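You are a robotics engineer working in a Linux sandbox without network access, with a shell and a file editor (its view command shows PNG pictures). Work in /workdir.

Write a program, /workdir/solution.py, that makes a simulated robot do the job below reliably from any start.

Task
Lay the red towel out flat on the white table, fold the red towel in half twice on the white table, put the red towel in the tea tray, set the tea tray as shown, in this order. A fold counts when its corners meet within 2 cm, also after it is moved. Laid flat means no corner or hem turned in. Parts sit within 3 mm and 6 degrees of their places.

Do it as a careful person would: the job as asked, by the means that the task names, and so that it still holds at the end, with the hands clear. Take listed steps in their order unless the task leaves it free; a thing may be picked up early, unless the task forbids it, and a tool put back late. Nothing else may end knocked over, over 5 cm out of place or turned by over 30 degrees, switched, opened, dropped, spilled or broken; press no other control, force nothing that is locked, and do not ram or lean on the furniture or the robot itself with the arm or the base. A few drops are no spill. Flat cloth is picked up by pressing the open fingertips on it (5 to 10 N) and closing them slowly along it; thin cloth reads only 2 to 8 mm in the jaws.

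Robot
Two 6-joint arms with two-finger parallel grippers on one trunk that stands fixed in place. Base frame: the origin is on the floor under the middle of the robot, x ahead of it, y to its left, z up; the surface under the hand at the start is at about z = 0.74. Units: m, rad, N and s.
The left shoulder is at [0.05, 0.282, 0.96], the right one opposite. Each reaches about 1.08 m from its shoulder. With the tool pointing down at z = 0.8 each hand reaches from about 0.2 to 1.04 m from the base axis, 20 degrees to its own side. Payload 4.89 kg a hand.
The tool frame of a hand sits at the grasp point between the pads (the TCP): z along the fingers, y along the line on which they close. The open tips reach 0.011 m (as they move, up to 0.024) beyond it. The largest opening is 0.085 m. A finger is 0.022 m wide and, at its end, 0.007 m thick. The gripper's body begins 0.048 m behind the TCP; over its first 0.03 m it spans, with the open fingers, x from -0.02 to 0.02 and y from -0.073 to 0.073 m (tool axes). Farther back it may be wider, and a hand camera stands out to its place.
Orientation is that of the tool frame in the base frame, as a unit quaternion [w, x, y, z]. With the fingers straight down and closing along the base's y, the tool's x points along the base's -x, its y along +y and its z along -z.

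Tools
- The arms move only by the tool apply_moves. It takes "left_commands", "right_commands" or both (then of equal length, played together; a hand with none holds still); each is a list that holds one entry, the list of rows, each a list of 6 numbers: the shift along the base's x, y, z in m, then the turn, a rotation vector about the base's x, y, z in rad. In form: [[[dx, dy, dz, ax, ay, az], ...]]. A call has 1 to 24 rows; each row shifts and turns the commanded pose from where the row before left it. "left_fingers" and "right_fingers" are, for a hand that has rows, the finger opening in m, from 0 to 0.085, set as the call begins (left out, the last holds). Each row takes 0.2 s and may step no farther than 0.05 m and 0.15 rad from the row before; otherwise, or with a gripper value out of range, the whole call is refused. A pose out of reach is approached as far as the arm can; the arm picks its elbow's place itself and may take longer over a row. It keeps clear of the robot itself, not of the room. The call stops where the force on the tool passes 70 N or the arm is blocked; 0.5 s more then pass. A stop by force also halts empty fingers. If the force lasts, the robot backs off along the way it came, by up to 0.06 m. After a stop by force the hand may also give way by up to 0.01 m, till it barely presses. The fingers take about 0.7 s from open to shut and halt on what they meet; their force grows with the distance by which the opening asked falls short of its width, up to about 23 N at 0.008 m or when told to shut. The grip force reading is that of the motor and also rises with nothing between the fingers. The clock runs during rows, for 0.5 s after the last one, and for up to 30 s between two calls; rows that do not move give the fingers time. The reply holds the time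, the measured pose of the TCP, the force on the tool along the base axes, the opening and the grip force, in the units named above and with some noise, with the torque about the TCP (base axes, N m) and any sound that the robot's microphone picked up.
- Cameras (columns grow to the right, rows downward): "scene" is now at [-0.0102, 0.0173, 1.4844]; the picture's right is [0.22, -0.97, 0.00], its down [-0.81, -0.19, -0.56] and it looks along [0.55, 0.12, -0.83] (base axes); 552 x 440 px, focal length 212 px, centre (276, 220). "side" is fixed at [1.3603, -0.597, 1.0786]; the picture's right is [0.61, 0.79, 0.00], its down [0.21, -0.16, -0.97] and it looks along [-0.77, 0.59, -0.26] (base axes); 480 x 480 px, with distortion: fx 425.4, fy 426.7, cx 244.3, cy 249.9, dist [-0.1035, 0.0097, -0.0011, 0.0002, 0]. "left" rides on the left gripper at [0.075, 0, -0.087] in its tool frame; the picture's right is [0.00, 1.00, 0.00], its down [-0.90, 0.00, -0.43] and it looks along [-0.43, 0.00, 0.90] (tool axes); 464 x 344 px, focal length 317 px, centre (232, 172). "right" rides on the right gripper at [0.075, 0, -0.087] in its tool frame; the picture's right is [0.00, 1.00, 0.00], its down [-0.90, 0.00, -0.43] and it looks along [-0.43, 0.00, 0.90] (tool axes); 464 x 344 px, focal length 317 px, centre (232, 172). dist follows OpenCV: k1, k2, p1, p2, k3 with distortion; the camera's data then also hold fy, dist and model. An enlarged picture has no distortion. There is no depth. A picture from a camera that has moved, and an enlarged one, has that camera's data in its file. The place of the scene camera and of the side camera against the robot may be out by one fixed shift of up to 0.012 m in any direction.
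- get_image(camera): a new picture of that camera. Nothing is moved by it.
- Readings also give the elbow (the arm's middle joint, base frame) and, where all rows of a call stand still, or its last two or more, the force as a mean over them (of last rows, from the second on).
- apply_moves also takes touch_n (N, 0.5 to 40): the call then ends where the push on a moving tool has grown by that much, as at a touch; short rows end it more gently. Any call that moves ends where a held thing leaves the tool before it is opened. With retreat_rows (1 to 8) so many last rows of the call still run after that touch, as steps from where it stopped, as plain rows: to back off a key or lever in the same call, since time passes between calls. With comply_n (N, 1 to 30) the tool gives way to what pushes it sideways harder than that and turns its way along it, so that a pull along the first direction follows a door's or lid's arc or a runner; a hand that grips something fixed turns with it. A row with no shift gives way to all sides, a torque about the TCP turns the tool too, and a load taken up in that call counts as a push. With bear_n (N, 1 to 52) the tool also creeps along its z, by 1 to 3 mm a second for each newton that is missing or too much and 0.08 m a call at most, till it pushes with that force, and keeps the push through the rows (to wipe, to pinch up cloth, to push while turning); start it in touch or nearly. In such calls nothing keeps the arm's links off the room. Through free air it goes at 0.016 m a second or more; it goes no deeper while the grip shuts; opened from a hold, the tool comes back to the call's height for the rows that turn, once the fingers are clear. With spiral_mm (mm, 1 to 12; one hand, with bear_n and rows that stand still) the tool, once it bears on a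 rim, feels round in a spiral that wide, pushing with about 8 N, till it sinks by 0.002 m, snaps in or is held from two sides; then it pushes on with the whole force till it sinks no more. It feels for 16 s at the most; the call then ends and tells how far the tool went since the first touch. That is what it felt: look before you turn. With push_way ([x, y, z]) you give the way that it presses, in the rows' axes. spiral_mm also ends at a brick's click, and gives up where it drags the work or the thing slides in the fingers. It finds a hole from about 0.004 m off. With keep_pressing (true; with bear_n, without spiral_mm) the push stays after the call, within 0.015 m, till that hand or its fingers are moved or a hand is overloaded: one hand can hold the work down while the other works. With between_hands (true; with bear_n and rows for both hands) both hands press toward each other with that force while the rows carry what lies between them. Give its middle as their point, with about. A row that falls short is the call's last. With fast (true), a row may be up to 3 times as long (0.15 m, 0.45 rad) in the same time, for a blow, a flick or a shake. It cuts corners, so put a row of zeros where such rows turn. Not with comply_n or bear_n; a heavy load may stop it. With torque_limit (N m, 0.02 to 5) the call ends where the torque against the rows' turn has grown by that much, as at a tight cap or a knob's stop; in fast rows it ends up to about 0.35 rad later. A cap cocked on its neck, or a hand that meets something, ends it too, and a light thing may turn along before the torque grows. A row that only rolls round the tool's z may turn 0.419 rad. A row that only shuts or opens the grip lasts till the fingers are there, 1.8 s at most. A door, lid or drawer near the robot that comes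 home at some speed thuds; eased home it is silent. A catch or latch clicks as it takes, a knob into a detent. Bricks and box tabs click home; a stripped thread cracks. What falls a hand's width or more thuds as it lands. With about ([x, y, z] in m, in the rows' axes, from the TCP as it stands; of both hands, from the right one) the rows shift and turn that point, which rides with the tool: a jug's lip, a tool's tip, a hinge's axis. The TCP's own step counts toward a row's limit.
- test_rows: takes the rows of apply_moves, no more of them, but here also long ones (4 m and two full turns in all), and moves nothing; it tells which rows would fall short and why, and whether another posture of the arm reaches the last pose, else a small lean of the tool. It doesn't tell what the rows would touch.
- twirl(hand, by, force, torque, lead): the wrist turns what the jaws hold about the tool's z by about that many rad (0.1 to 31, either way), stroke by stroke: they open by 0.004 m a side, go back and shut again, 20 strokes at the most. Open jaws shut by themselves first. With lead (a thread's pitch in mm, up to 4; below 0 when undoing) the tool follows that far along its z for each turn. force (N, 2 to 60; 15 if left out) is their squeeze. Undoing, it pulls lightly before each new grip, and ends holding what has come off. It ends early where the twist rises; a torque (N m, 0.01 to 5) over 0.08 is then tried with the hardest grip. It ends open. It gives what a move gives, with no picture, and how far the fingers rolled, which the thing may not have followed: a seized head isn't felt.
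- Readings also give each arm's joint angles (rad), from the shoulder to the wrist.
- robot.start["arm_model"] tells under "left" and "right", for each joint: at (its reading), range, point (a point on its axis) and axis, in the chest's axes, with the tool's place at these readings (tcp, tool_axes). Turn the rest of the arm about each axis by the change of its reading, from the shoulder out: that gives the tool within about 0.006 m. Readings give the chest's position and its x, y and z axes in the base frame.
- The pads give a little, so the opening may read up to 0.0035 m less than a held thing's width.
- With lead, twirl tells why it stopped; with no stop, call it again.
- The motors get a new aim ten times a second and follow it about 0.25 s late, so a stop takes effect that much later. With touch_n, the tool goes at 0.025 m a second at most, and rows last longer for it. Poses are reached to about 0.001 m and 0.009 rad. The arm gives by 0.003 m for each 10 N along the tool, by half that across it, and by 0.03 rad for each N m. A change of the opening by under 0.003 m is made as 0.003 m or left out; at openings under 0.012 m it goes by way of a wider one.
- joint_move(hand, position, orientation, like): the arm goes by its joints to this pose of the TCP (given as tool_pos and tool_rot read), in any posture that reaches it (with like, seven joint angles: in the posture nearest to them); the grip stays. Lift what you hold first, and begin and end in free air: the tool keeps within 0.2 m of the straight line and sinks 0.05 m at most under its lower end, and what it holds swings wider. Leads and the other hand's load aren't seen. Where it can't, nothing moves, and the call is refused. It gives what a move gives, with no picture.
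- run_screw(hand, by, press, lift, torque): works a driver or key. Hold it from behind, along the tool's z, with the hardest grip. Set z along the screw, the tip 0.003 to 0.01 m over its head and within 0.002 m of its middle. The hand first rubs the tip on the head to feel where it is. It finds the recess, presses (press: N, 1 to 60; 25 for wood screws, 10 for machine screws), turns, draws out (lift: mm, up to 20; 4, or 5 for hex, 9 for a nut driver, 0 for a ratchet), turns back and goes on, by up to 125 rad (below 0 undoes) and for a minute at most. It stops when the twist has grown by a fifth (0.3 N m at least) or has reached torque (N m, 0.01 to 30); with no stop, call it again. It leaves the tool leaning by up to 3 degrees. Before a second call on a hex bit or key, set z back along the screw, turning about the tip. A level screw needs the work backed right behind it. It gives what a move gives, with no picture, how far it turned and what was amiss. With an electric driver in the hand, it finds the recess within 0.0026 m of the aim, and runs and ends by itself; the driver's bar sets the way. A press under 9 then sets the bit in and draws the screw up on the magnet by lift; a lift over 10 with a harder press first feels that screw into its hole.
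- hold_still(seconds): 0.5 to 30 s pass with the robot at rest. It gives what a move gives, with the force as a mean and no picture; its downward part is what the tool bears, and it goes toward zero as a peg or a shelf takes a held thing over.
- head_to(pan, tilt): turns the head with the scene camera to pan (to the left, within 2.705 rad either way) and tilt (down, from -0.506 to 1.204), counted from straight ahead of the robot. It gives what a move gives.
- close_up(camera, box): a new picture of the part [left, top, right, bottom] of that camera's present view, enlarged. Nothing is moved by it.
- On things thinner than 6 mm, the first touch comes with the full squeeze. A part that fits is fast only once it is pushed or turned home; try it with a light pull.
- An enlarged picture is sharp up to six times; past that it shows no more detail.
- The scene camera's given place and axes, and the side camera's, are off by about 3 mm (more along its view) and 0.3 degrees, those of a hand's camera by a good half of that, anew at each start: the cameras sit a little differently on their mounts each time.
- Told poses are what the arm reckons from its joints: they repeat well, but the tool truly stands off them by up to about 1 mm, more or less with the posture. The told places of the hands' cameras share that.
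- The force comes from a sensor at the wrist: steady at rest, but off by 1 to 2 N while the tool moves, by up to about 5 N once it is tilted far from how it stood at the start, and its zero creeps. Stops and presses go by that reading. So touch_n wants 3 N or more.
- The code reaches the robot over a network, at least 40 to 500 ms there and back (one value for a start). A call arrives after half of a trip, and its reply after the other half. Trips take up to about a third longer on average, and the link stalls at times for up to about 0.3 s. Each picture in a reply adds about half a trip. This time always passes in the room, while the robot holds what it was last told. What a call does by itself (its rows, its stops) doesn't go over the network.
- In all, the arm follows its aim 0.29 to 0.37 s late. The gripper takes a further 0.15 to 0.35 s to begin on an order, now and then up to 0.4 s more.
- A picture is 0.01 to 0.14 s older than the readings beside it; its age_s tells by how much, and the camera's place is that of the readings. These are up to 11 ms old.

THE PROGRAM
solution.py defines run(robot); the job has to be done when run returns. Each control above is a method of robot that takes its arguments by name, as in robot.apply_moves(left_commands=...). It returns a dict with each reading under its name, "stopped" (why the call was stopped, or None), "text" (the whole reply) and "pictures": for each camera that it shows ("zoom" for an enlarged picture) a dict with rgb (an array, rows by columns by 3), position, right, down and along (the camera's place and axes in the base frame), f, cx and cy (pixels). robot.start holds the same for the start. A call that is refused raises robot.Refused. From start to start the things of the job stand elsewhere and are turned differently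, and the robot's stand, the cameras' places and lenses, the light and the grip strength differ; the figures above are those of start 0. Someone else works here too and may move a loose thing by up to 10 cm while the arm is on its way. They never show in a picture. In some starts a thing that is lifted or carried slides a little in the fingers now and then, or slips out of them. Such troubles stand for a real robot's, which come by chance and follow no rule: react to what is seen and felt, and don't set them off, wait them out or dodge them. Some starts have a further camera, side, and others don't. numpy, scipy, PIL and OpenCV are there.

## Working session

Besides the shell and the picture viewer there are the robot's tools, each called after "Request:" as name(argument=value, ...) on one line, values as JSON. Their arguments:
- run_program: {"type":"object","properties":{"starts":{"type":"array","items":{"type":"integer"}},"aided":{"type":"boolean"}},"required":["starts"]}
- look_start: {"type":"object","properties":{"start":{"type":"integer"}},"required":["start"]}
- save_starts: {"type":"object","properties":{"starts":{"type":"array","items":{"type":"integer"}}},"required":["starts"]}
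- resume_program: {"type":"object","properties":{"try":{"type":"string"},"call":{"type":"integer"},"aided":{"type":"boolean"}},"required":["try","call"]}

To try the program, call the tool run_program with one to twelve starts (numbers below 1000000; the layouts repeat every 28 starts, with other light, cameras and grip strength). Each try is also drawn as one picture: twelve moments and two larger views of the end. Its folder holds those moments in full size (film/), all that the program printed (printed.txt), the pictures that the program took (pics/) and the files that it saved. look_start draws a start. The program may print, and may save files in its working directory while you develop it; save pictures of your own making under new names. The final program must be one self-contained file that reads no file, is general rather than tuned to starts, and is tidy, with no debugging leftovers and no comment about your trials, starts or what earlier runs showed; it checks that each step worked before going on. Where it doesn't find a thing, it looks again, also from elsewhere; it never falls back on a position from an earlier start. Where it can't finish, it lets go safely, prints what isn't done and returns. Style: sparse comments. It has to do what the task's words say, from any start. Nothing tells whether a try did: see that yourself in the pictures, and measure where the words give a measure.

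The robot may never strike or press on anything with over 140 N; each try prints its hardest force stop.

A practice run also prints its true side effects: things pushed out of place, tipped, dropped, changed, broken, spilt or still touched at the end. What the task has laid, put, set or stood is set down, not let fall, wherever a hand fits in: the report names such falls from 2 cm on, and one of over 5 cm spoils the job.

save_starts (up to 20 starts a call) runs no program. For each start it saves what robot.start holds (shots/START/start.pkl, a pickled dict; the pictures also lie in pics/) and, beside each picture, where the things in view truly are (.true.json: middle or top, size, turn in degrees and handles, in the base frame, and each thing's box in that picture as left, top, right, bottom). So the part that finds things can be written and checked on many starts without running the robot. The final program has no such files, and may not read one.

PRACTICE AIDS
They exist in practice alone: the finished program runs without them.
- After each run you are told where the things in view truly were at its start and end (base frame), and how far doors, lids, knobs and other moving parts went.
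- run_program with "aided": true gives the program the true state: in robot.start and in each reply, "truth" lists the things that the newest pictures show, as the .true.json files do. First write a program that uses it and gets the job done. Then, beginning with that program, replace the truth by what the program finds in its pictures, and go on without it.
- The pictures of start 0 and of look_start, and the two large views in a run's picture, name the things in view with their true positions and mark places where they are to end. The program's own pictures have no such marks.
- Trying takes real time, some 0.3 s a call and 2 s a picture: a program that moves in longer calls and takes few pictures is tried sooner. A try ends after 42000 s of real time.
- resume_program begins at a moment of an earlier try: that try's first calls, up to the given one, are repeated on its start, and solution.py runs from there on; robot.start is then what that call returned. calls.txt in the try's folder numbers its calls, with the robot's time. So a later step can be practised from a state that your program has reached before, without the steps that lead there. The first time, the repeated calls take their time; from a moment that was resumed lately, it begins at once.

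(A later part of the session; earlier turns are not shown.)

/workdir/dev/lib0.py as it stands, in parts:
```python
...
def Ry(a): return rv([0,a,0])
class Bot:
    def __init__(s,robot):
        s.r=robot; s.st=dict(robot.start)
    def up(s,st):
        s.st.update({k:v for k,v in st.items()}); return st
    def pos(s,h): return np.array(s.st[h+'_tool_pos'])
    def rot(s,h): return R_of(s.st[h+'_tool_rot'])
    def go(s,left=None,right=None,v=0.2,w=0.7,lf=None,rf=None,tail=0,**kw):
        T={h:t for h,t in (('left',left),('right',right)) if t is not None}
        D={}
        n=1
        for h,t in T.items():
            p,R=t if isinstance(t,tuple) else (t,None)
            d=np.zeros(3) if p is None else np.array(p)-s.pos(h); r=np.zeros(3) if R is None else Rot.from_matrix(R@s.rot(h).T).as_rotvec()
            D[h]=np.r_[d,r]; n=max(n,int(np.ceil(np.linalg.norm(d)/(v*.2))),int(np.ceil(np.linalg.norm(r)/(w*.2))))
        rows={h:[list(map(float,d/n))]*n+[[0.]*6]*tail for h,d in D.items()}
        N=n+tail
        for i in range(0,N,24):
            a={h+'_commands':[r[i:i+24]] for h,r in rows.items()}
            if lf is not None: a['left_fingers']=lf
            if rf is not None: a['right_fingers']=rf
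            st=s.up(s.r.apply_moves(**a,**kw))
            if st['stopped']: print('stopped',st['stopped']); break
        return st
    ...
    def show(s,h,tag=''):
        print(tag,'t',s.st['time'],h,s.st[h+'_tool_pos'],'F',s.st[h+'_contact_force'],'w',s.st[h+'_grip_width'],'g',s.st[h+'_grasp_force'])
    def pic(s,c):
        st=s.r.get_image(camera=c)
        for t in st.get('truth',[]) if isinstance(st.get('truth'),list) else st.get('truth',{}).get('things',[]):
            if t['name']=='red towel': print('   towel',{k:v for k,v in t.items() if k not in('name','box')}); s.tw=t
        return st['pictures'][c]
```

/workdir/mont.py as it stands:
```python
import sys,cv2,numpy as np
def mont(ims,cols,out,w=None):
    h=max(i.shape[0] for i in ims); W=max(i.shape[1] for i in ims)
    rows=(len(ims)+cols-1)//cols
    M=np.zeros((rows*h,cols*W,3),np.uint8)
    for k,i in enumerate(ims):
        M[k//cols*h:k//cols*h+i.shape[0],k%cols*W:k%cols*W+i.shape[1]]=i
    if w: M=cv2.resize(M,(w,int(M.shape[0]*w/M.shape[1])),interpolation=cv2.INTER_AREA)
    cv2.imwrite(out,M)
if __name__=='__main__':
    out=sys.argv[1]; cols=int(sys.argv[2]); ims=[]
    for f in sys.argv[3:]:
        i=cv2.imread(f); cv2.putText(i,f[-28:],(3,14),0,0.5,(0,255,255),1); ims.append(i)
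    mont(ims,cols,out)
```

Request:
run_program(starts=[0], aided=true)

```text
start 0: the program ran to its end; ended at 22 s after 19 calls; force stops 0; side effects: tt towel is still touched; picture: runs/005_start0/film.png
truly, at the start (base frame, m): red towel middle [0.93, -0.049, 0.768], its own corners [[0.955, -0.044, 0.741], [1.036, -0.049, 0.741], [0.87, -0.022, 0.755], [0.772, -0.105, 0.743]], 17% lying open; white table top [0.87, 0.085, 0.74], turned 0.0 degrees; tea tray top [0.395, -0.138, 0.744], turned 0.0 degrees; glass holder middle [0.287, 0.107, 0.755], turned 26.0 degrees; gold-rimmed tea glass middle [0.281, 0.184, 0.78], turned -85.0 degrees; glass holder middle [0.367, 0.111, 0.755], turned -7.0 degrees; gold-rimmed tea glass middle [0.378, 0.196, 0.78], turned -30.0 degrees; glass holder middle [0.515, 0.098, 0.755], turned 3.0 degrees; gold-rimmed tea glass middle [0.469, 0.184, 0.78], turned 67.0 degrees; sugar shaker middle [0.591, 0.19, 0.772], turned -4.0 degrees; tea tray leaflet middle [0.44, 0.344, 0.873], turned 0.0 degrees; tea tray middle [0.395, -0.095, 0.752], turned 0.0 degrees; upholstery button middle [0.52, 0.5, 0.806], turned 90.0 degrees; button press lever middle [0.375, 0.582, 1.125], turned to -0.0 degrees (shut 0.0, open 80.0); upholstery button middle [0.52, 0.545, 0.806], turned 90.0 degrees; button press ram middle [0.36, 0.55, 0.896], slid to 0.0 (shut 0.0, open 0.042)
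truly, at the end (base frame, m): red towel middle [0.858, -0.054, 0.89], its own corners [[0.864, -0.07, 0.741], [0.995, -0.045, 0.741], [0.783, -0.103, 0.856], [0.787, -0.073, 1.106]], 13% lying open; white table top [0.87, 0.085, 0.74], turned 0.0 degrees; tea tray top [0.395, -0.138, 0.744], turned 0.0 degrees; glass holder middle [0.287, 0.107, 0.755], turned 26.0 degrees; gold-rimmed tea glass middle [0.281, 0.184, 0.78], turned -85.0 degrees; glass holder middle [0.367, 0.111, 0.755], turned -7.0 degrees; gold-rimmed tea glass middle [0.378, 0.196, 0.78], turned -30.0 degrees; glass holder middle [0.515, 0.098, 0.755], turned 3.0 degrees; gold-rimmed tea glass middle [0.469, 0.184, 0.78], turned 67.0 degrees; sugar shaker middle [0.591, 0.19, 0.772], turned -4.0 degrees; button press lever middle [0.375, 0.582, 1.125], turned to -0.0 degrees (shut 0.0, open 80.0); tea tray leaflet middle [0.44, 0.344, 0.873], turned 0.0 degrees; upholstery button middle [0.52, 0.5, 0.806], turned 90.0 degrees; button press ram middle [0.36, 0.55, 0.896], slid to 0.0 (shut 0.0, open 0.042); upholstery button middle [0.52, 0.545, 0.806], turned 90.0 degrees; fixings tray middle [0.66, 0.57, 0.82], turned 90.0 degrees
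truly, parts that move: button press lever turns from 0 (shut) to 80 (open) degrees: -0 at the start, -0 to -0 on the way, -0 at the end; button press ram slides from 0 (shut) to 42 (open) mm: 0 at the start, 0 to 0 on the way, 0 at the end
ow a turn about the tool's z of: [2.967, -2.967]
chest position: [-0.0, 0.0, 0.9598]
chest axes: [[1.0, 0.0, 0.0002], [0.0, 1.0, 0.0], [-0.0002, 0.0, 1.0]]
head pan, tilt: [0.225, 0.977]
   towel {'centre': [0.928, -0.049, 0.767], 'corners': [[0.774, -0.099, 0.742], [0.774, -0.099, 0.742], [1.036, -0.049, 0.741], [0.902, 0.027, 0.764]], 'top_z': 0.808, 'own_corners': [[0.955, -0.044, 0.741], [1.036, -0.049, 0.741], [0.859, -0.026, 0.75], [0.774, -0.099, 0.742]], 'lies_open': 0.15}
   towel {'centre': [0.928, -0.049, 0.767], 'corners': [[0.774, -0.099, 0.742], [0.774, -0.099, 0.742], [1.036, -0.049, 0.741], [0.902, 0.027, 0.764]], 'top_z': 0.808, 'own_corners': [[0.955, -0.044, 0.741], [1.036, -0.049, 0.741], [0.859, -0.026, 0.75], [0.774, -0.099, 0.742]], 'lies_open': 0.15}
 t 16.6 right [0.7989, -0.0814, 0.9976] F [0.3, -0.9, -0.5] w 0.0024 g 23.0
   towel {'centre': [0.866, -0.072, 0.807], 'corners': [[0.787, -0.087, 0.974], [0.995, -0.09, 0.757], [0.978, -0.004, 0.761], [0.798, 0.02, 0.741]], 'top_z': 0.988, 'own_corners': [[0.957, -0.042, 0.741], [0.972, -0.107, 0.743], [0.798, 0.02, 0.741], [0.787, -0.087, 0.974]], 'lies_open': 0.15}
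   towel {'centre': [0.866, -0.072, 0.807], 'corners': [[0.787, -0.087, 0.975], [0.996, -0.089, 0.758], [0.977, -0.003, 0.76], [0.794, 0.019, 0.741]], 'top_z': 0.988, 'own_corners': [[0.957, -0.042, 0.741], [0.973, -0.108, 0.747], [0.794, 0.019, 0.741], [0.787, -0.087, 0.975]], 'lies_open': 0.15}
 t 18.9 right [0.7987, -0.0683, 1.1289] F [0.5, -0.3, 0.0] w 0.0024 g 22.6
 t 21.6 right [0.7987, -0.0684, 1.1288] F [0.7, -0.1, -0.2] w 0.0024 g 23.4
   towel {'centre': [0.858, -0.054, 0.89], 'corners': [[0.795, 0.012, 0.827], [0.787, -0.104, 0.856], [0.983, -0.084, 0.741], [0.995, -0.045, 0.741]], 'top_z': 1.119, 'own_corners': [[0.864, -0.07, 0.741], [0.995, -0.045, 0.741], [0.787, -0.104, 0.856], [0.787, -0.073, 1.106]], 'lies_open': 0.13}
   towel {'centre': [0.858, -0.054, 0.89], 'corners': [[0.793, 0.012, 0.827], [0.787, -0.103, 0.856], [0.983, -0.084, 0.741], [0.995, -0.045, 0.741]], 'top_z': 1.119, 'own_corners': [[0.864, -0.07, 0.741], [0.995, -0.045, 0.741], [0.787, -0.103, 0.856], [0.787, -0.073, 1.106]], 'lies_open': 0.13}
   towel {'centre': [0.858, -0.054, 0.89], 'corners': [[0.794, 0.013, 0.827], [0.784, -0.104, 0.856], [0.983, -0.084, 0.741], [0.995, -0.045, 0.741]], 'top_z': 1.119, 'own_corners': [[0.864, -0.07, 0.741], [0.995, -0.045, 0.741], [0.784, -0.104, 0.856], [0.787, -0.073, 1.106]], 'lies_open': 0.13}
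```

```bash
cd /workdir; d=$(ls -d runs/* | tail -1); grep -v -e elbow -e '^left' -e chest -e joint $d/printed.txt; python3 mont.py v/m1.png 4 $(ls $d/pics/*.png | tail -n +5)
```

```text
<class 'list'>
   towel {'centre': [0.93, -0.049, 0.768], 'corners': [[0.776, -0.079, 0.751], [0.772, -0.105, 0.743], [1.036, -0.049, 0.741], [0.984, 0.007, 0.753]], 'top_z': 0.814, 'own_corners': [[0.955, -0.044, 0.741], [1.036, -0.049, 0.741], [0.87, -0.022, 0.755], [0.772, -0.105, 0.743]], 'lies_open': 0.17}
   towel {'centre': [0.93, -0.049, 0.768], 'corners': [[0.776, -0.079, 0.751], [0.772, -0.105, 0.743], [1.036, -0.049, 0.741], [0.984, 0.007, 0.753]], 'top_z': 0.814, 'own_corners': [[0.955, -0.044, 0.741], [1.036, -0.049, 0.741], [0.87, -0.022, 0.755], [0.772, -0.105, 0.743]], 'lies_open': 0.17}
   towel {'centre': [0.93, -0.049, 0.768], 'corners': [[0.776, -0.079, 0.751], [0.772, -0.105, 0.743], [1.036, -0.049, 0.741], [0.984, 0.007, 0.753]], 'top_z': 0.814, 'own_corners': [[0.955, -0.044, 0.741], [1.036, -0.049, 0.741], [0.87, -0.022, 0.755], [0.772, -0.105, 0.743]], 'lies_open': 0.17}
 t 6.3 right [0.7848, -0.0948, 0.7994] F [0.2, -0.2, -0.3] w 0.05 g 0.1
stopped stopped in row 5 (right hand): the force on the tool changed by as much as was asked; the commanded pose now lies on the row's line, as far along as the tool got
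 t 9.3 right [0.7849, -0.0945, 0.7621] F [0.3, -1.0, 1.6] w 0.0504 g 0.2
time: 9.3
right_tool_pos: [0.7849, -0.0945, 0.7621]
right_tool_rot: [-0.002, -0.148, 0.989, 0.0]
right_contact_force: [0.3, -1.0, 1.6]
right_moment: [0.14, 0.05, -0.01]
right_grip_width: 0.0504
right_grasp_force: 0.2
head pan, tilt: [0.225, 0.977]
stopped in row 5 (right hand): the force on the tool changed by as much as was asked; the commanded pose now lies on the row's line, as far along as the tool got
 t 10.7 right [0.7853, -0.0945, 0.7619] F [-1.0, -1.0, 5.5] w 0.0508 g 1.2
time: 10.7
right_tool_pos: [0.7853, -0.0945, 0.7619]
right_tool_rot: [-0.001, -0.149, 0.989, 0.003]
right_contact_force: [-1.0, -1.0, 5.5]
right_mean force: [-0.52, -1.3, 4.34]
right_moment: [0.26, 0.06, 0.04]
right_grip_width: 0.0508
right_grasp_force: 1.2
head pan, tilt: [0.225, 0.977]
 t 14.1 right [0.7856, -0.0937, 0.7656] F [0.8, 1.5, 6.1] w 0.0024 g 22.8
time: 14.1
right_tool_pos: [0.7856, -0.0937, 0.7656]
right_tool_rot: [0.0, -0.15, 0.989, 0.001]
right_contact_force: [0.8, 1.5, 6.1]
right_mean force: [0.86, 1.51, 6.19]
right_moment: [0.06, 0.01, 0.02]
right_grip_width: 0.0024
right_grasp_force: 22.8
head pan, tilt: [0.225, 0.977]
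   towel {'centre': [0.928, -0.049, 0.767], 'corners': [[0.774, -0.099, 0.742], [0.774, -0.099, 0.742], [1.036, -0.049, 0.741], [0.902, 0.027, 0.764]], 'top_z': 0.808, 'own_corners': [[0.955, -0.044, 0.741], [1.036, -0.049, 0.741], [0.859, -0.026, 0.75], [0.774, -0.099, 0.742]], 'lies_open': 0.15}
   towel {'centre': [0.928, -0.049, 0.767], 'corners': [[0.774, -0.099, 0.742], [0.774, -0.099, 0.742], [1.036, -0.049, 0.741], [0.902, 0.027, 0.764]], 'top_z': 0.808, 'own_corners': [[0.955, -0.044, 0.741], [1.036, -0.049, 0.741], [0.859, -0.026, 0.75], [0.774, -0.099, 0.742]], 'lies_open': 0.15}
 t 16.6 right [0.7989, -0.0814, 0.9976] F [0.3, -0.9, -0.5] w 0.0024 g 23.0
   towel {'centre': [0.866, -0.072, 0.807], 'corners': [[0.787, -0.087, 0.974], [0.995, -0.09, 0.757], [0.978, -0.004, 0.761], [0.798, 0.02, 0.741]], 'top_z': 0.988, 'own_corners': [[0.957, -0.042, 0.741], [0.972, -0.107, 0.743], [0.798, 0.02, 0.741], [0.787, -0.087, 0.974]], 'lies_open': 0.15}
   towel {'centre': [0.866, -0.072, 0.807], 'corners': [[0.787, -0.087, 0.975], [0.996, -0.089, 0.758], [0.977, -0.003, 0.76], [0.794, 0.019, 0.741]], 'top_z': 0.988, 'own_corners': [[0.957, -0.042, 0.741], [0.973, -0.108, 0.747], [0.794, 0.019, 0.741], [0.787, -0.087, 0.975]], 'lies_open': 0.15}
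 t 18.9 right [0.7987, -0.0683, 1.1289] F [0.5, -0.3, 0.0] w 0.0024 g 22.6
 t 21.6 right [0.7987, -0.0684, 1.1288] F [0.7, -0.1, -0.2] w 0.0024 g 23.4
   towel {'centre': [0.858, -0.054, 0.89], 'corners': [[0.795, 0.012, 0.827], [0.787, -0.104, 0.856], [0.983, -0.084, 0.741], [0.995, -0.045, 0.741]], 'top_z': 1.119, 'own_corners': [[0.864, -0.07, 0.741], [0.995, -0.045, 0.741], [0.787, -0.104, 0.856], [0.787, -0.073, 1.106]], 'lies_open': 0.13}
   towel {'centre': [0.858, -0.054, 0.89], 'corners': [[0.793, 0.012, 0.827], [0.787, -0.103, 0.856], [0.983, -0.084, 0.741], [0.995, -0.045, 0.741]], 'top_z': 1.119, 'own_corners': [[0.864, -0.07, 0.741], [0.995, -0.045, 0.741], [0.787, -0.103, 0.856], [0.787, -0.073, 1.106]], 'lies_open': 0.13}
   towel {'centre': [0.858, -0.054, 0.89], 'corners': [[0.794, 0.013, 0.827], [0.784, -0.104, 0.856], [0.983, -0.084, 0.741], [0.995, -0.045, 0.741]], 'top_z': 1.119, 'own_corners': [[0.864, -0.07, 0.741], [0.995, -0.045, 0.741], [0.784, -0.104, 0.856], [0.787, -0.073, 1.106]], 'lies_open': 0.13}
```

View /workdir/v/m1.png

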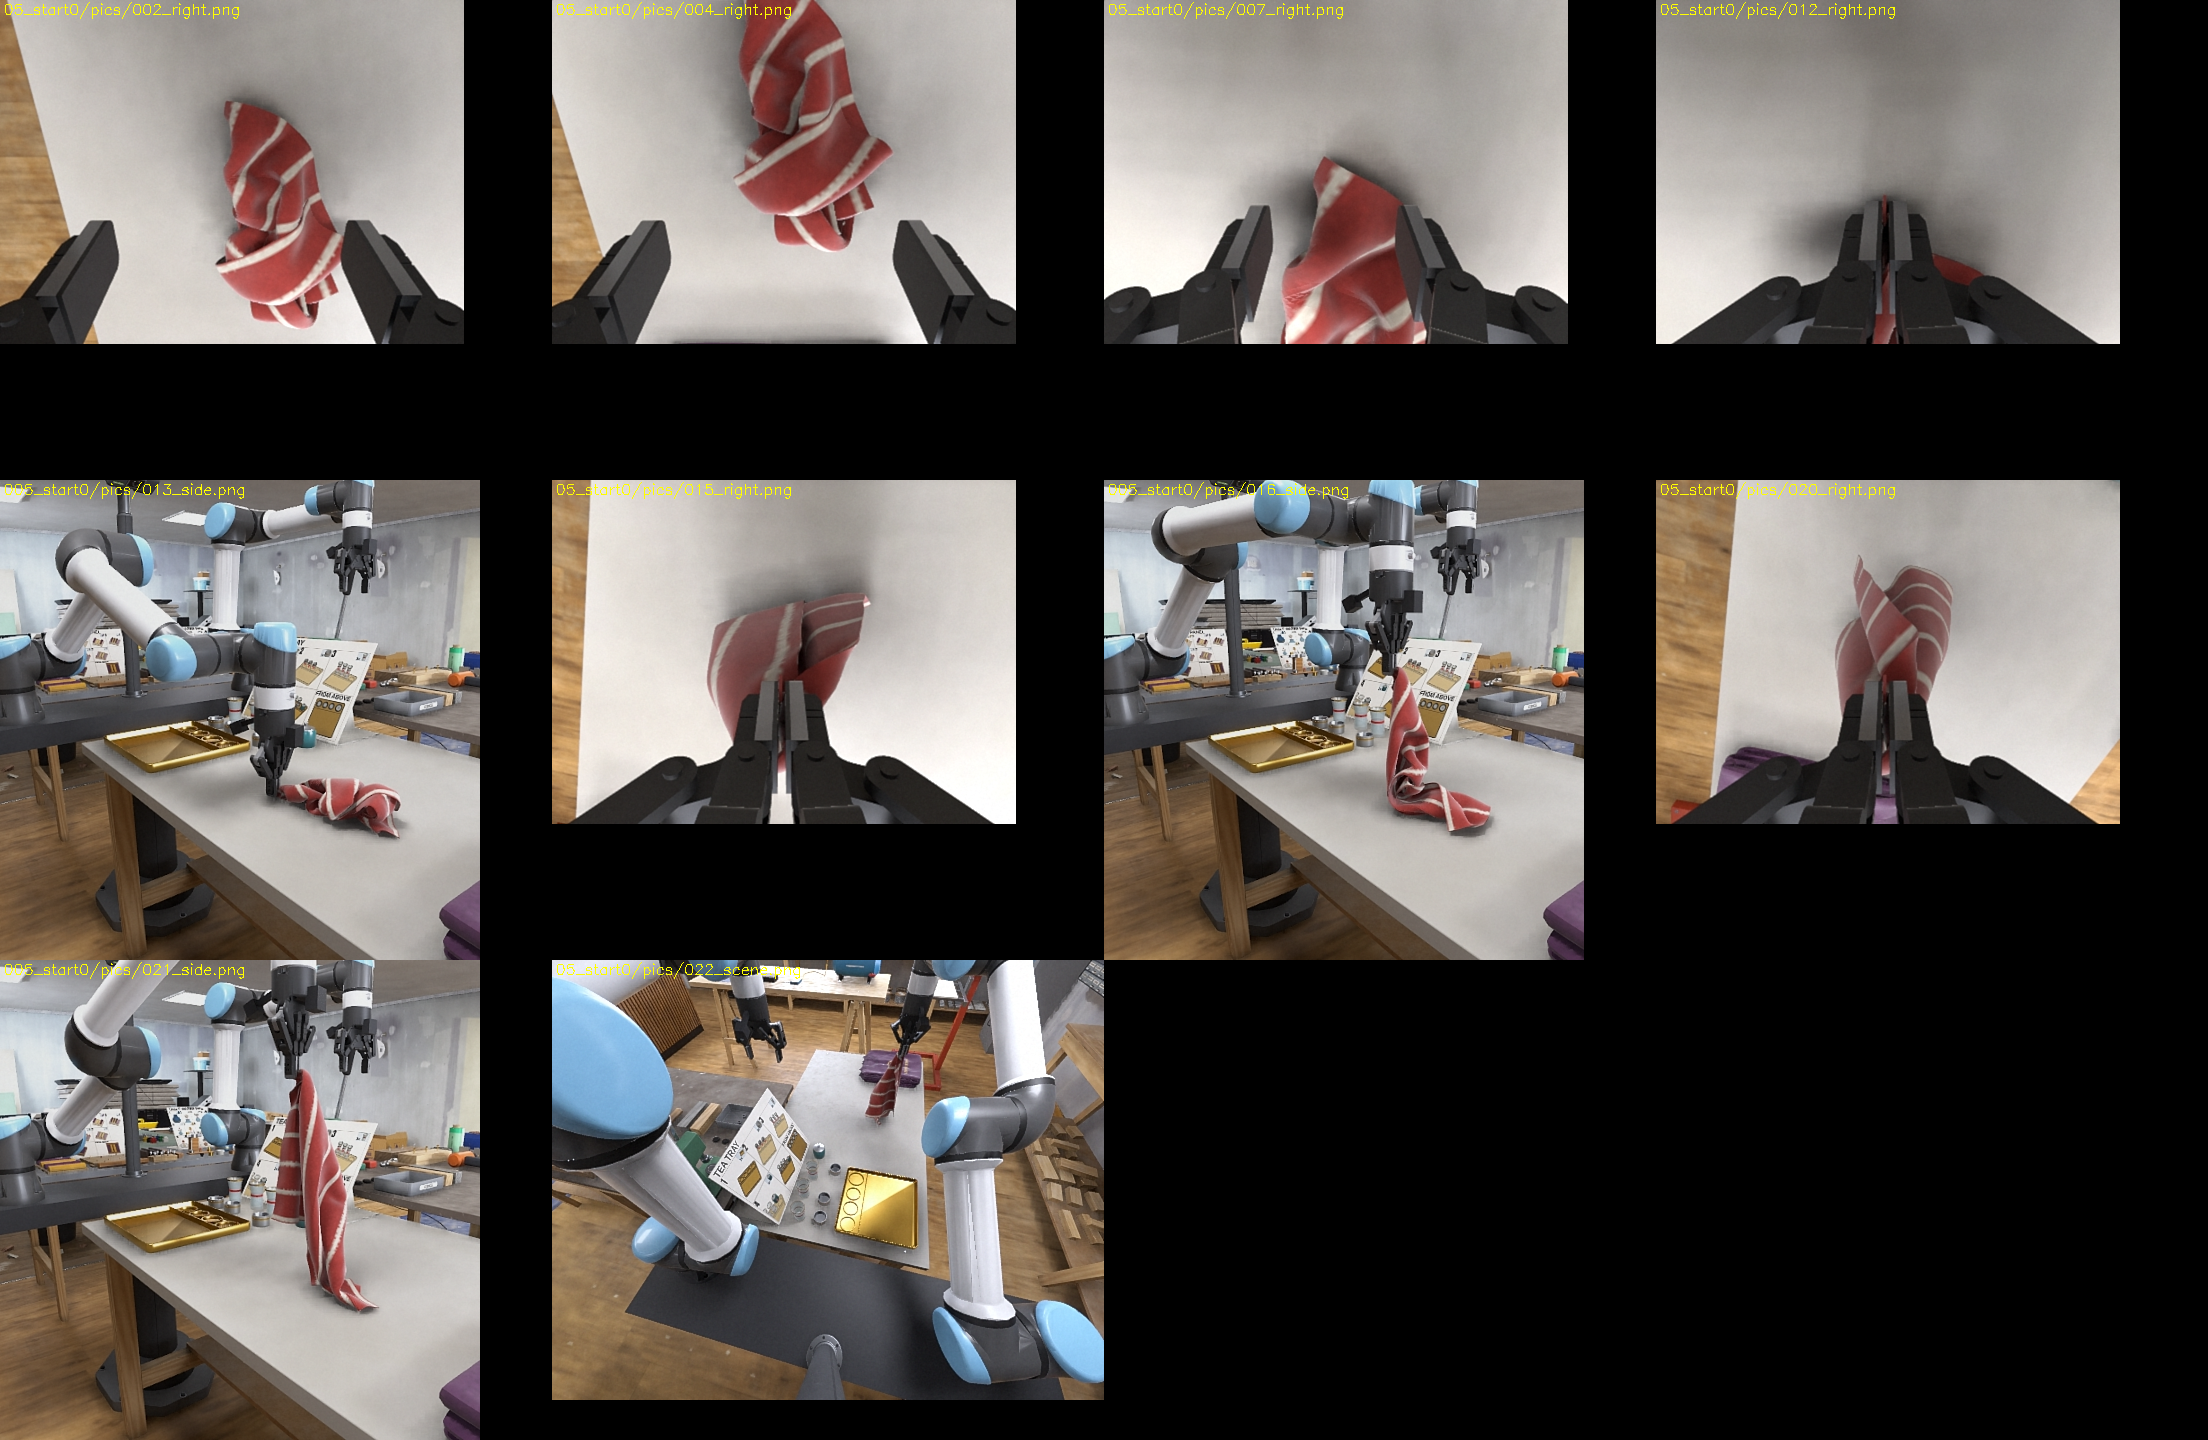

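```bash
cd /workdir; which gcc g++ cc clang rustc; pip list 2>/dev/null | head -30; cat > dev/kin.py <<'E'
import numpy as np
from scipy.spatial.transform import Rotation as Rot
DOWN=np.diag([-1.,1,-1])
def rv(v):
    v=np.asarray(v,float); a=np.linalg.norm(v)
    if a<1e-12: return np.eye(3)
    x,y,z=v/a; K=np.array([[0,-z,y],[z,0,-x],[-y,x,0]])
    return np.eye(3)+np.sin(a)*K+(1-np.cos(a))*K@K
def Rz(a): return rv([0,0,a])
def Rx(a): return rv([a,0,0])
def Ry(a): return rv([0,a,0])
class Kin:
    def __init__(s,m,chest):
        s.at=np.array(m['at']); s.pt=np.array(m['point'])+chest; s.ax=np.array(m['axis']); s.tcp=np.array(m['tcp'])+chest
        s.R0=np.array(m['tool_axes']).T; s.rng=np.array(m['range'])
    def fk(s,q):
        R=np.eye(3); t=np.zeros(3); P=[];A=[]
        for i in range(7):
            p=R@s.pt[i]+t; a=R@s.ax[i]; P.append(p);A.append(a)
            Ri=rv(a*(q[i]-s.at[i])); R=Ri@R; t=Ri@(t-p)+p
        return R@s.tcp+t,R@s.R0,np.array(P),np.array(A)
    def ik(s,p,R,q=None):
        q=(s.at if q is None else q).copy()
        for it in range(80):
            t,Rt,P,A=s.fk(q)
            e=np.r_[p-t,0.3*Rot.from_matrix(R@Rt.T).as_rotvec()]
            if np.linalg.norm(e)<2e-4: return q,True
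            J=np.vstack([np.cross(A,t-P).T,0.3*A.T])
            dq=J.T@np.linalg.solve(J@J.T+1e-4*np.eye(6),e)
            q=np.clip(q+dq*min(1,0.4/np.abs(dq).max()),s.rng[:,0]+[0,0,0,0.15,0,0,0],s.rng[:,1])
        return q,False
E
cat > dev/reach.py <<'E'
import sys,pickle; sys.path.insert(0,'dev')
from kin import *
d=pickle.load(open('shots/0/start.pkl','rb'))
K={h:Kin(d['arm_model'][h],np.array([0,0,0.96])) for h in('left','right')}
def leaf(dy=0):
    P=[]
    for x in np.linspace(0.23,0.66,30):
        for u in np.linspace(0,1,15): P.append([x,0.2475+dy+u*0.193,0.74+u*0.265])
    return np.array(P)
def seg(P,a,b):
    d=b-a; t=np.clip((P-a)@d/(d@d),0,1); return np.linalg.norm(P-a-t[:,None]*d,axis=1).min()
def clear(k,q,L):
    t,R,P,A=k.fk(q)
    sh=P[1]; el=P[3]; eo=el+A[3]*((sh-el)@A[3])
    w3=P[6]
    return min(seg(L,sh,eo)-0.06,seg(L,eo,el)-0.06,seg(L,el,P[4])-0.045,seg(L,P[4]+A[4]*-0.05,P[5])-0.05,seg(L,P[5]-A[5]*0.05,P[5]+A[5]*0.1)-0.05,seg(L,w3-R[:,2]*0.05,t-R[:,2]*0.06)-0.05)
if __name__=='__main__':
  for h in K:
    for tilt in (0,0.35,0.6):
        print(h,'tilt',tilt)
        for x in np.arange(1.08,0.6,-0.05):
            row='%.2f '%x
            for y in np.arange(0.3,-0.31,-0.05):
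                b=K[h].pt[0]; az=np.arctan2(y-b[1],x-b[0])
                R=Rz(az)@Ry(-tilt)@DOWN
                q,ok=K[h].ik(np.array([x,y,0.765]),R)
                row+=('%5d'%(1000*min(clear(K[h],q,leaf(-0.05)),0.3)) if ok else '    .')
            print(row)
        print('     '+''.join('%5d'%round(100*y) for y in np.arange(0.3,-0.31,-0.05)))
E
python3 dev/reach.py
```

```text
left tilt 0
1.08     .    .    .    .    .    .    .    .    .    .    .    .    .
1.03     .    .    .    .    .    .    .    .    .    .    .    .    .
0.98     .    .    .    .    .    .    .    .    .    .    .    .    .
0.93    15    2   10    9    .    .    .    .    .    .    .    .    .
0.88    17    9   22   48   70   59   42    .    .    .    .    .    .
0.83     6   -3   18   50   81   90   92   91    .    .    .    .    .
0.78   -31  -25   -8   17   52   90  107  109  109  101    .    .    .
0.73   -46  -42  -42   -9   29   69  110  123  124  124  118    .    .
0.68   -42  -47  -45  -10   26   64  103  134  137  138  137  131    .
0.63   -47  -46  -47  -11   25   64  103  143  147  150  150  149  141
        30   25   20   15   10    5    0   -5  -10  -15  -20  -25  -30
left tilt 0.35
1.08     .    .    .    .    .    .    .    .    .    .    .    .    .
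1.03    -5  -37  -41    .    .    .    .    .    .    .    .    .    .
0.98     0  -23  -13    9   22   15    .    .    .    .    .    .    .
0.93    -1  -29  -13   13   40   65   64   55    .    .    .    .    .
0.88   -18  -36  -23    6   37   67   91   93   92   73    .    .    .
0.83   -39  -41  -40  -25   -2   30   66  104  108  107  102    .    .
0.78   -41  -39  -41  -39  -24    9   46   85  120  122  121  117    .
0.73   -40  -41  -41  -41  -27    6   42   79  116  133  134  134  129
0.68   -45  -43  -40  -41  -30    4   39   76  114  144  145  146  145
0.63   -48  -41  -40  -41  -33    1   37   74  112  151  155  157  157
        30   25   20   15   10    5    0   -5  -10  -15  -20  -25  -30
left tilt 0.6
1.08   -46  -54    .    .    .    .    .    .    .    .    .    .    .
1.03    -1  -30  -41  -21   -6  -15    .    .    .    .    .    .    .
0.98     0  -30  -40  -16    8   31   39   28    .    .    .    .    .
0.93   -34  -29  -39  -23    5   33   60   75   71   48    .    .    .
0.88   -48  -46  -40  -40   -9   11   38   71   97   96   89    .    .
0.83   -46  -47  -43  -45  -43  -27    6   43   81  111  111  107    .
0.78   -44  -42  -48  -48  -45  -33   -2   31   67  105  124  123  120
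0.73   -49  -47  -46  -46  -47  -36   -5   29   64  101  134  136  135
0.68   -46  -47  -43  -43  -48  -41   -9   25   61   98  136  146  147
0.63   -46  -46  -48  -46  -46  -45  -13   21   58   96  134  155  157
        30   25   20   15   10    5    0   -5  -10  -15  -20  -25  -30
right tilt 0
1.08     .    .    .    .    .    .    .    .    .    .    .    .    .
1.03     .    .    .    .    .    .    .    .    .    .    .    .    .
0.98     .    .    .    .    .    .    .    .    .    .    .    .    .
0.93     .    .    .    .    .    .    .    .    .  300  300  300  300
0.88     .    .    .    .    .    .  257  291  300  300  300  300  300
0.83     .    .    .    .    .  190  224  262  300  300  300  300  300
0.78     .    .    .   99  126  158  196  237  281  300  300  300  300
0.73     .    .   34   62   97  134  176  220  267  300  300  300  300
0.68     .  -27    2   40   80  121  165  212  260  300  300  300  300
0.63   -44  -40   -1   38   79  120  165  211  259  300  300  300  300
        30   25   20   15   10    5    0   -5  -10  -15  -20  -25  -30
right tilt 0.35
1.08     .    .    .    .    .    .    .    .    .    .    .    .    .
1.03     .    .    .    .    .    .    .    .    .    .  300  300  300
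0.98     .    .    .    .    .    .    .  300  300  300  300  300  300
0.93     .    .    .    .    .  257  285  300  300  300  300  300  300
0.88     .    .    .  174  193  218  250  285  300  300  300  300  300
0.83     .    .  114  131  154  184  219  258  300  300  300  300  300
0.78     .   54   69   92  121  155  195  238  282  300  300  300  300
0.73    -2    8   30   61   97  136  179  225  271  300  300  300  300
0.68   -45  -30    9   47   87  129  174  220  267  300  300  300  300
0.63   -42  -30    9   48   88  130  174  221  268  300  300  300  300
        30   25   20   15   10    5    0   -5  -10  -15  -20  -25  -30
right tilt 0.6
1.08     .    .    .    .    .    .    .    .    .    .    .  300  300
1.03     .    .    .    .    .    .    .  300  300  300  300  300  300
0.98     .    .    .    .    .  238  271  300  300  300  300  300  300
0.93     .    .    .  172  205  239  273  300  300  300  300  300  300
0.88     .    .  144  165  185  212  244  281  300  300  300  300  300
0.83     .   86  104  123  148  179  216  256  298  300  300  300  300
0.78    27   43   61   86  116  153  194  237  282  300  300  300  300
0.73   -15    0   25   59   96  137  181  227  273  300  300  300  300
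0.68   -45  -27   11   51   90  133  179  225  271  300  300  300  300
0.63   -46  -25   12   51   91  134  180  226  272  300  300  300  300
        30   25   20   15   10    5    0   -5  -10  -15  -20  -25  -30which: no gcc in (/usr/local/sbin:/usr/local/bin:/usr/sbin:/usr/bin:/sbin:/bin)
which: no g++ in (/usr/local/sbin:/usr/local/bin:/usr/sbin:/usr/bin:/sbin:/bin)
which: no cc in (/usr/local/sbin:/usr/local/bin:/usr/sbin:/usr/bin:/sbin:/bin)
which: no clang in (/usr/local/sbin:/usr/local/bin:/usr/sbin:/usr/bin:/sbin:/bin)
which: no rustc in (/usr/local/sbin:/usr/local/bin:/usr/sbin:/usr/bin:/sbin:/bin)
```

```bash
cd /workdir; cat runs/005_start0/calls.txt | tr '\n' ';'; python3 - <<'E'
import re
s=open('dev/lib0.py').read()
s=s.replace("class Bot:","LOG=open('log.txt','w')\ndef log(*a): print(*a,file=LOG,flush=True)\nclass Bot:")
s=s.replace("print('stopped',st['stopped'])","log('stopped',st['stopped'][:90])").replace("print(tag,'t'","log(tag,'t'")
s=s.replace("print('   towel',{k:v for k,v in t.items() if k not in('name','box')})","log('   towel',t['own_corners'],t['top_z'],t['lies_open'],{k:v for k,v in t.items() if k not in('name','box','own_corners','top_z','lies_open','centre','corners')})")
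open('dev/lib0.py','w').write(s)
E
cat > dev/e2.py <<'E'
def run(robot):
    b=Bot(robot)
    t0=time.time()
    b.go(right=([0.82,-0.12,1.36],Rz(0.3)@Ry(-1.1)@DOWN),left=([0.62,0.25,1.12],Rz(-1.1)@Ry(-1.0)@DOWN));b.show('right');b.show('left')
    b.up(robot.hold_still(seconds=1.5))
    b.pic('left');b.pic('side');b.pic('right')
    b.up(robot.head_to(pan=-0.1,tilt=0.45))
    b.pic('scene')
    robot.close_up(camera='scene',box=[200,140,350,320])
    log(time.time()-t0)
E
cat dev/lib0.py dev/e2.py > solution.py; cat > last.sh <<'E'
#!/bin/bash
# usage: last.sh cols [skip]
d=$(ls -d runs/* | tail -1); echo $d; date; cat $d/log.txt 2>/dev/null; tail -5 $d/printed.txt
python3 mont.py v/m1.png ${1:-4} $(ls $d/pics/*.png | grep -v '/000_' | tail -n ${2:-12})
E
chmod +x last.sh
```

```text
1 2.2 s apply_moves;2 2.3 s get_image;3 4.2 s apply_moves;4 4.3 s get_image;5 6.3 s apply_moves;6 6.5 s get_image;7 9.3 s apply_moves;8 10.7 s apply_moves;9 14.1 s apply_moves;10 14.2 s get_image;11 14.5 s get_image;12 16.6 s apply_moves;13 16.8 s get_image;14 17.0 s get_image;15 18.9 s apply_moves;16 21.6 s hold_still;17 21.7 s get_image;18 22.0 s get_image;19 22.2 s get_image;
```

Request:
resume_program(try="runs/005_start0", call=15, aided=true)

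```text
start 0: the program ran to its end; ended at 28 s after 8 calls; force stops 0; side effects: button press lever is still touched; tt towel is still touched; picture: runs/006_start0/film.png
truly, at the start (base frame, m): red towel middle [0.93, -0.049, 0.768], its own corners [[0.955, -0.044, 0.741], [1.036, -0.049, 0.741], [0.87, -0.022, 0.755], [0.772, -0.105, 0.743]], 17% lying open; white table top [0.87, 0.085, 0.74], turned 0.0 degrees; tea tray top [0.395, -0.138, 0.744], turned 0.0 degrees; glass holder middle [0.287, 0.107, 0.755], turned 26.0 degrees; gold-rimmed tea glass middle [0.281, 0.184, 0.78], turned -85.0 degrees; glass holder middle [0.367, 0.111, 0.755], turned -7.0 degrees; gold-rimmed tea glass middle [0.378, 0.196, 0.78], turned -30.0 degrees; glass holder middle [0.515, 0.098, 0.755], turned 3.0 degrees; gold-rimmed tea glass middle [0.469, 0.184, 0.78], turned 67.0 degrees; sugar shaker middle [0.591, 0.19, 0.772], turned -4.0 degrees; tea tray leaflet middle [0.44, 0.344, 0.873], turned 0.0 degrees; tea tray middle [0.395, -0.095, 0.752], turned 0.0 degrees; upholstery button middle [0.52, 0.5, 0.806], turned 90.0 degrees; button press lever middle [0.375, 0.582, 1.125], turned to -0.0 degrees (shut 0.0, open 80.0); upholstery button middle [0.52, 0.545, 0.806], turned 90.0 degrees; button press ram middle [0.36, 0.55, 0.896], slid to 0.0 (shut 0.0, open 0.042)
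truly, at the end (base frame, m): red towel middle [0.854, -0.121, 1.136], its own corners [[0.835, -0.085, 0.981], [0.91, -0.164, 0.887], [0.807, -0.149, 1.112], [0.834, -0.117, 1.338]], 12% lying open; white table top [0.87, 0.085, 0.74], turned 0.0 degrees; tea tray top [0.395, -0.138, 0.744], turned 0.0 degrees; glass holder middle [0.287, 0.107, 0.755], turned 26.0 degrees; gold-rimmed tea glass middle [0.281, 0.184, 0.78], turned -85.0 degrees; glass holder middle [0.367, 0.111, 0.755], turned -7.0 degrees; gold-rimmed tea glass middle [0.378, 0.196, 0.78], turned -30.0 degrees; glass holder middle [0.515, 0.098, 0.755], turned 3.0 degrees; gold-rimmed tea glass middle [0.469, 0.184, 0.78], turned 67.0 degrees; sugar shaker middle [0.591, 0.19, 0.772], turned -4.0 degrees; tea tray leaflet middle [0.44, 0.344, 0.873], turned 0.0 degrees; button press lever middle [0.385, 0.582, 1.122], turned to 3.8 degrees (shut 0.0, open 80.0); upholstery button middle [0.52, 0.5, 0.806], turned 90.0 degrees; upholstery button middle [0.52, 0.545, 0.806], turned 90.0 degrees
truly, parts that move: button press lever turns from 0 (shut) to 80 (open) degrees: -0 at the start, -0 to 3.8 on the way, 3.8 at the end; button press ram slides from 0 (shut) to 42 (open) mm: 0 at the start, 0 to 0 on the way, 0 at the end
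```

```bash
cd /workdir; ./last.sh 3 5
```

```text
runs/006_start0
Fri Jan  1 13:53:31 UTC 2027
 t 22.9 right [0.8193, -0.1198, 1.3593] F [0.1, -1.5, 1.7] w 0.0024 g 22.6
 t 22.9 left [0.619, 0.2455, 1.1232] F [-0.1, -1.3, 1.4] w 0.0852 g 0.1
   towel [[0.836, -0.085, 0.981], [0.91, -0.165, 0.887], [0.808, -0.148, 1.111], [0.834, -0.117, 1.338]] 1.375 0.12 {}
   towel [[0.837, -0.084, 0.981], [0.91, -0.162, 0.887], [0.808, -0.147, 1.111], [0.834, -0.117, 1.338]] 1.375 0.12 {}
   towel [[0.835, -0.086, 0.981], [0.91, -0.163, 0.887], [0.807, -0.149, 1.112], [0.834, -0.117, 1.338]] 1.375 0.12 {}
   towel [[0.836, -0.085, 0.981], [0.91, -0.163, 0.887], [0.808, -0.148, 1.111], [0.834, -0.117, 1.338]] 1.375 0.12 {}
61.14372205734253
```

View /workdir/v/m1.png

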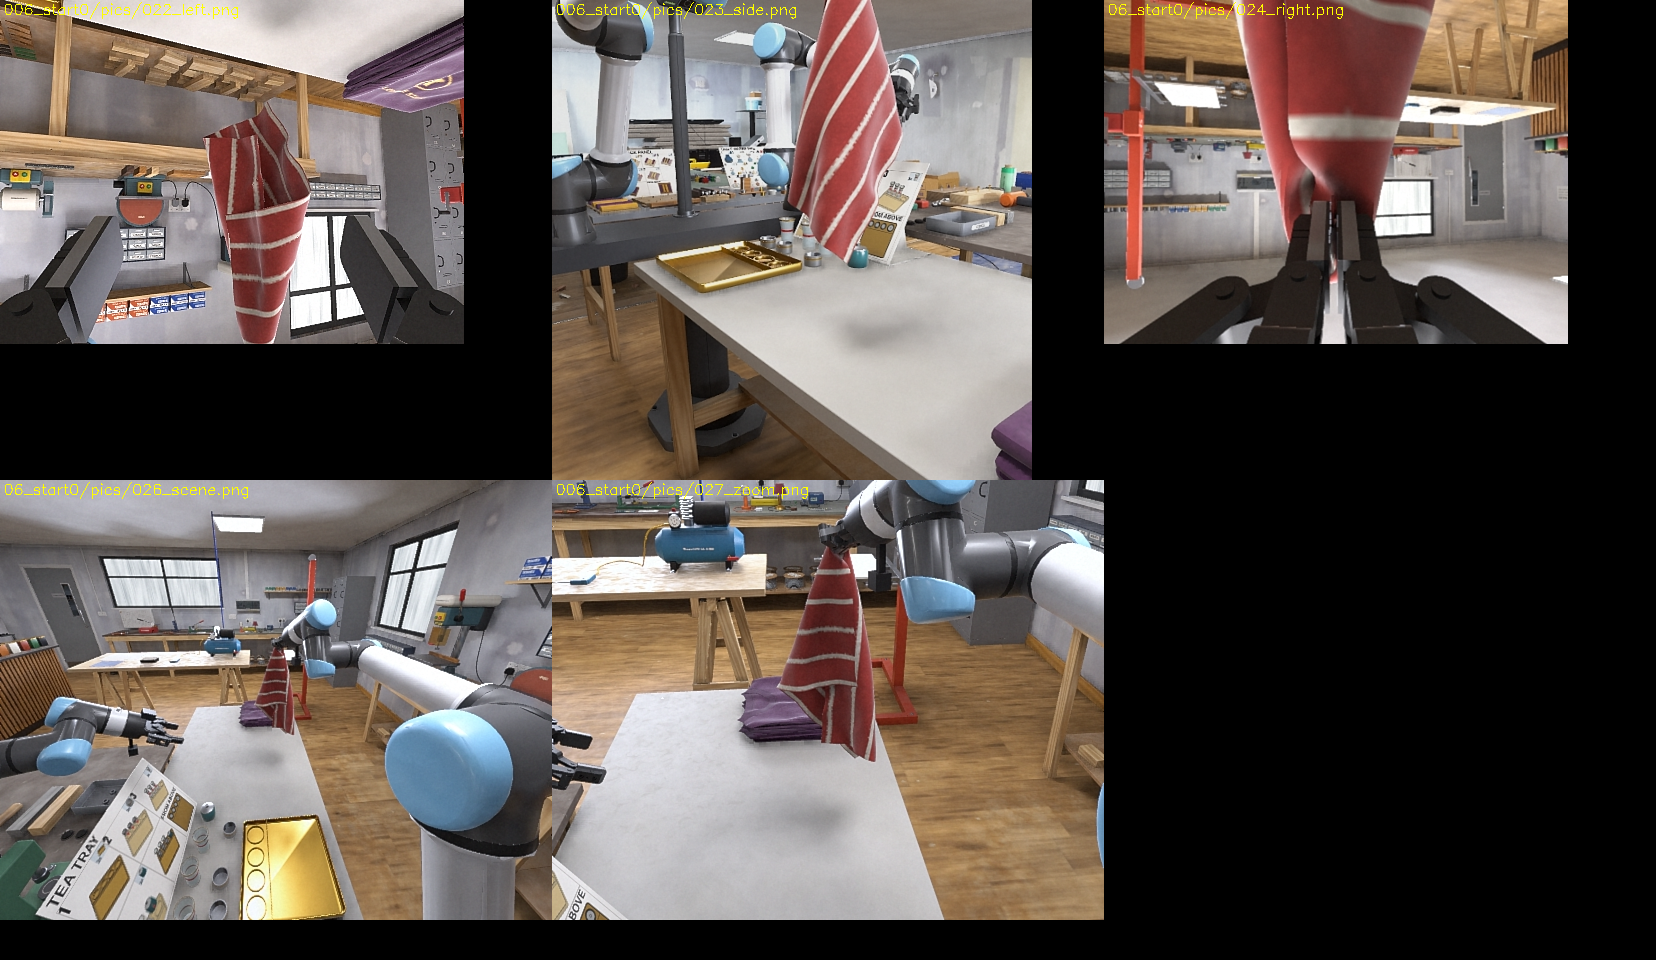

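```bash
cd /workdir; cat > dev/lib0.py <<'E'
import numpy as np, cv2, time, json
from scipy.spatial.transform import Rotation as Rot
DOWN=np.diag([-1.,1,-1])
def R_of(q): return Rot.from_quat([q[1],q[2],q[3],q[0]]).as_matrix()
def rv(v): return Rot.from_rotvec(v).as_matrix()
def Rz(a): return rv([0,0,a])
def Rx(a): return rv([a,0,0])
def Ry(a): return rv([0,a,0])
def ori(yaw,out=0,side=0): return Ry(-out)@Rx(side)@Rz(yaw)@DOWN
LOG=open('log.txt','w'); T0=time.time()
def log(*a): print('[%4d]'%(time.time()-T0),*a,file=LOG,flush=True)
class Bot:
    def __init__(s,robot):
        s.r=robot; s.st=dict(robot.start); s.tw=None; s.see(robot.start,False)
    def see(s,st,show=True):
        for t in st.get('truth') or []:
            if t['name']=='red towel':
                s.tw=t
                if show: log('   towel',t['own_corners'],t['top_z'],t['lies_open'],{k:v for k,v in t.items() if k not in('name','box','own_corners','top_z','lies_open','centre','corners')})
    def up(s,st):
        s.st.update(st); s.see(st,False); return st
    def c(s,i): return np.array(s.tw['own_corners'][i])
    def pos(s,h): return np.array(s.st[h+'_tool_pos'])
    def rot(s,h): return R_of(s.st[h+'_tool_rot'])
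    def path(s,left=None,right=None,v=0.2,w=0.7,lf=None,rf=None,tail=0,**kw):
        T={h:t for h,t in (('left',left),('right',right)) if t is not None}
        cur={h:(s.pos(h),s.rot(h)) for h in T}; rows={h:[] for h in T}
        for k in range(max(len(t) for t in T.values())):
            D={};n=1
            for h,t in T.items():
                t=t[min(k,len(t)-1)]
                p,R=t if isinstance(t,tuple) else (t,None)
                p=cur[h][0] if p is None else np.array(p,float); R=cur[h][1] if R is None else R
                d=p-cur[h][0]; r=Rot.from_matrix(R@cur[h][1].T).as_rotvec(); cur[h]=(p,R)
                D[h]=np.r_[d,r]; n=max(n,int(np.ceil(np.linalg.norm(d)/(v*.2))),int(np.ceil(np.linalg.norm(r)/(w*.2))))
            for h in T: rows[h]+=[list(map(float,D[h]/n))]*n
        for h in T: rows[h]+=[[0.]*6]*tail
        N=len(rows[h])
        for i in range(0,N,24):
            a={h+'_commands':[r[i:i+24]] for h,r in rows.items()}
            if lf is not None: a['left_fingers']=lf
            if rf is not None: a['right_fingers']=rf
            st=s.up(s.r.apply_moves(**a,**kw))
            if st['stopped']: log('stopped',st['stopped'][:120]); break
        for h in T:
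            e=s.pos(h)-cur[h][0]
            if np.linalg.norm(e)>0.005: log('  OFF',h,e.round(3))
        return st
    def go(s,left=None,right=None,**kw):
        return s.path(None if left is None else [left],None if right is None else [right],**kw)
    def grip(s,w,n=5,**kw):
        a={}
        for h,x in w.items(): a[h+'_commands']=[[[0.]*6]*n]; a[h+'_fingers']=x
        return s.up(s.r.apply_moves(**a,**kw))
    def show(s,h,tag=''):
        log(tag,'t',s.st['time'],h,s.st[h+'_tool_pos'],'F',s.st[h+'_contact_force'],'w',s.st[h+'_grip_width'],'g',s.st[h+'_grasp_force'])
    def pic(s,c,show=True):
        st=s.r.get_image(camera=c); s.see(st,show)
        return st['pictures'][c]
    def pinch(s,T,w=0.045,N=6,z=0.77):
        f={h[0]+'f':w for h in T}
        s.path(**{h:[([*p[:2],0.83],R),[*p[:2],z]] for h,(p,R) in T.items()},**f)
        s.grip({h:w for h in T},2,bear_n=N)
        for h in T: s.show(h,'bear')
        s.grip({h:0 for h in T},4,bear_n=N)
        for h in T: s.show(h,'shut')
E
cat > dev/e3.py <<'E'
def run(robot):
    b=Bot(robot)
    b.go(right=([0.86,0.06,1.27],ori(0.8,0.9,0.0)),left=([0.62,0.26,1.15],ori(-0.6)));b.show('right')
    b.pic('side')
    b.path(right=[([0.86,0.06,1.22],ori(0.8,0.8)),([0.82,-0.08,1.04],ori(1.2,0.3)),([0.76,-0.27,0.93],ori(1.4))],v=0.15)
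    b.go(left=([0.80,0.16,1.0],ori(-1.57,0.2)))
    b.pic('side');b.pic('left')
    c=b.c(1); u=b.pos('right')[:2]-c[:2]; u/=np.linalg.norm(u)
    b.pinch({'left':(c[:2]+0.025*u,ori(np.arctan2(u[1],u[0])))})
    b.pic('left')
    b.path(left=[[*b.pos('left')[:2],0.9],([0.88,0.15,1.05],ori(-1.57,0.5))],right=[[0.78,-0.27,1.0],([0.88,-0.27,1.05],ori(1.57,0.5))])
    b.pic('side')
    for k in range(4):
        b.go(right=b.pos('right')+[0,-0.015,0],tail=2); b.show('right');b.show('left')
        if abs(b.st['right_contact_force'][1])>3.5: break
    b.pic('side');b.pic('scene')
E
cat dev/lib0.py dev/e3.py > solution.py
```

```text
(no output)
```

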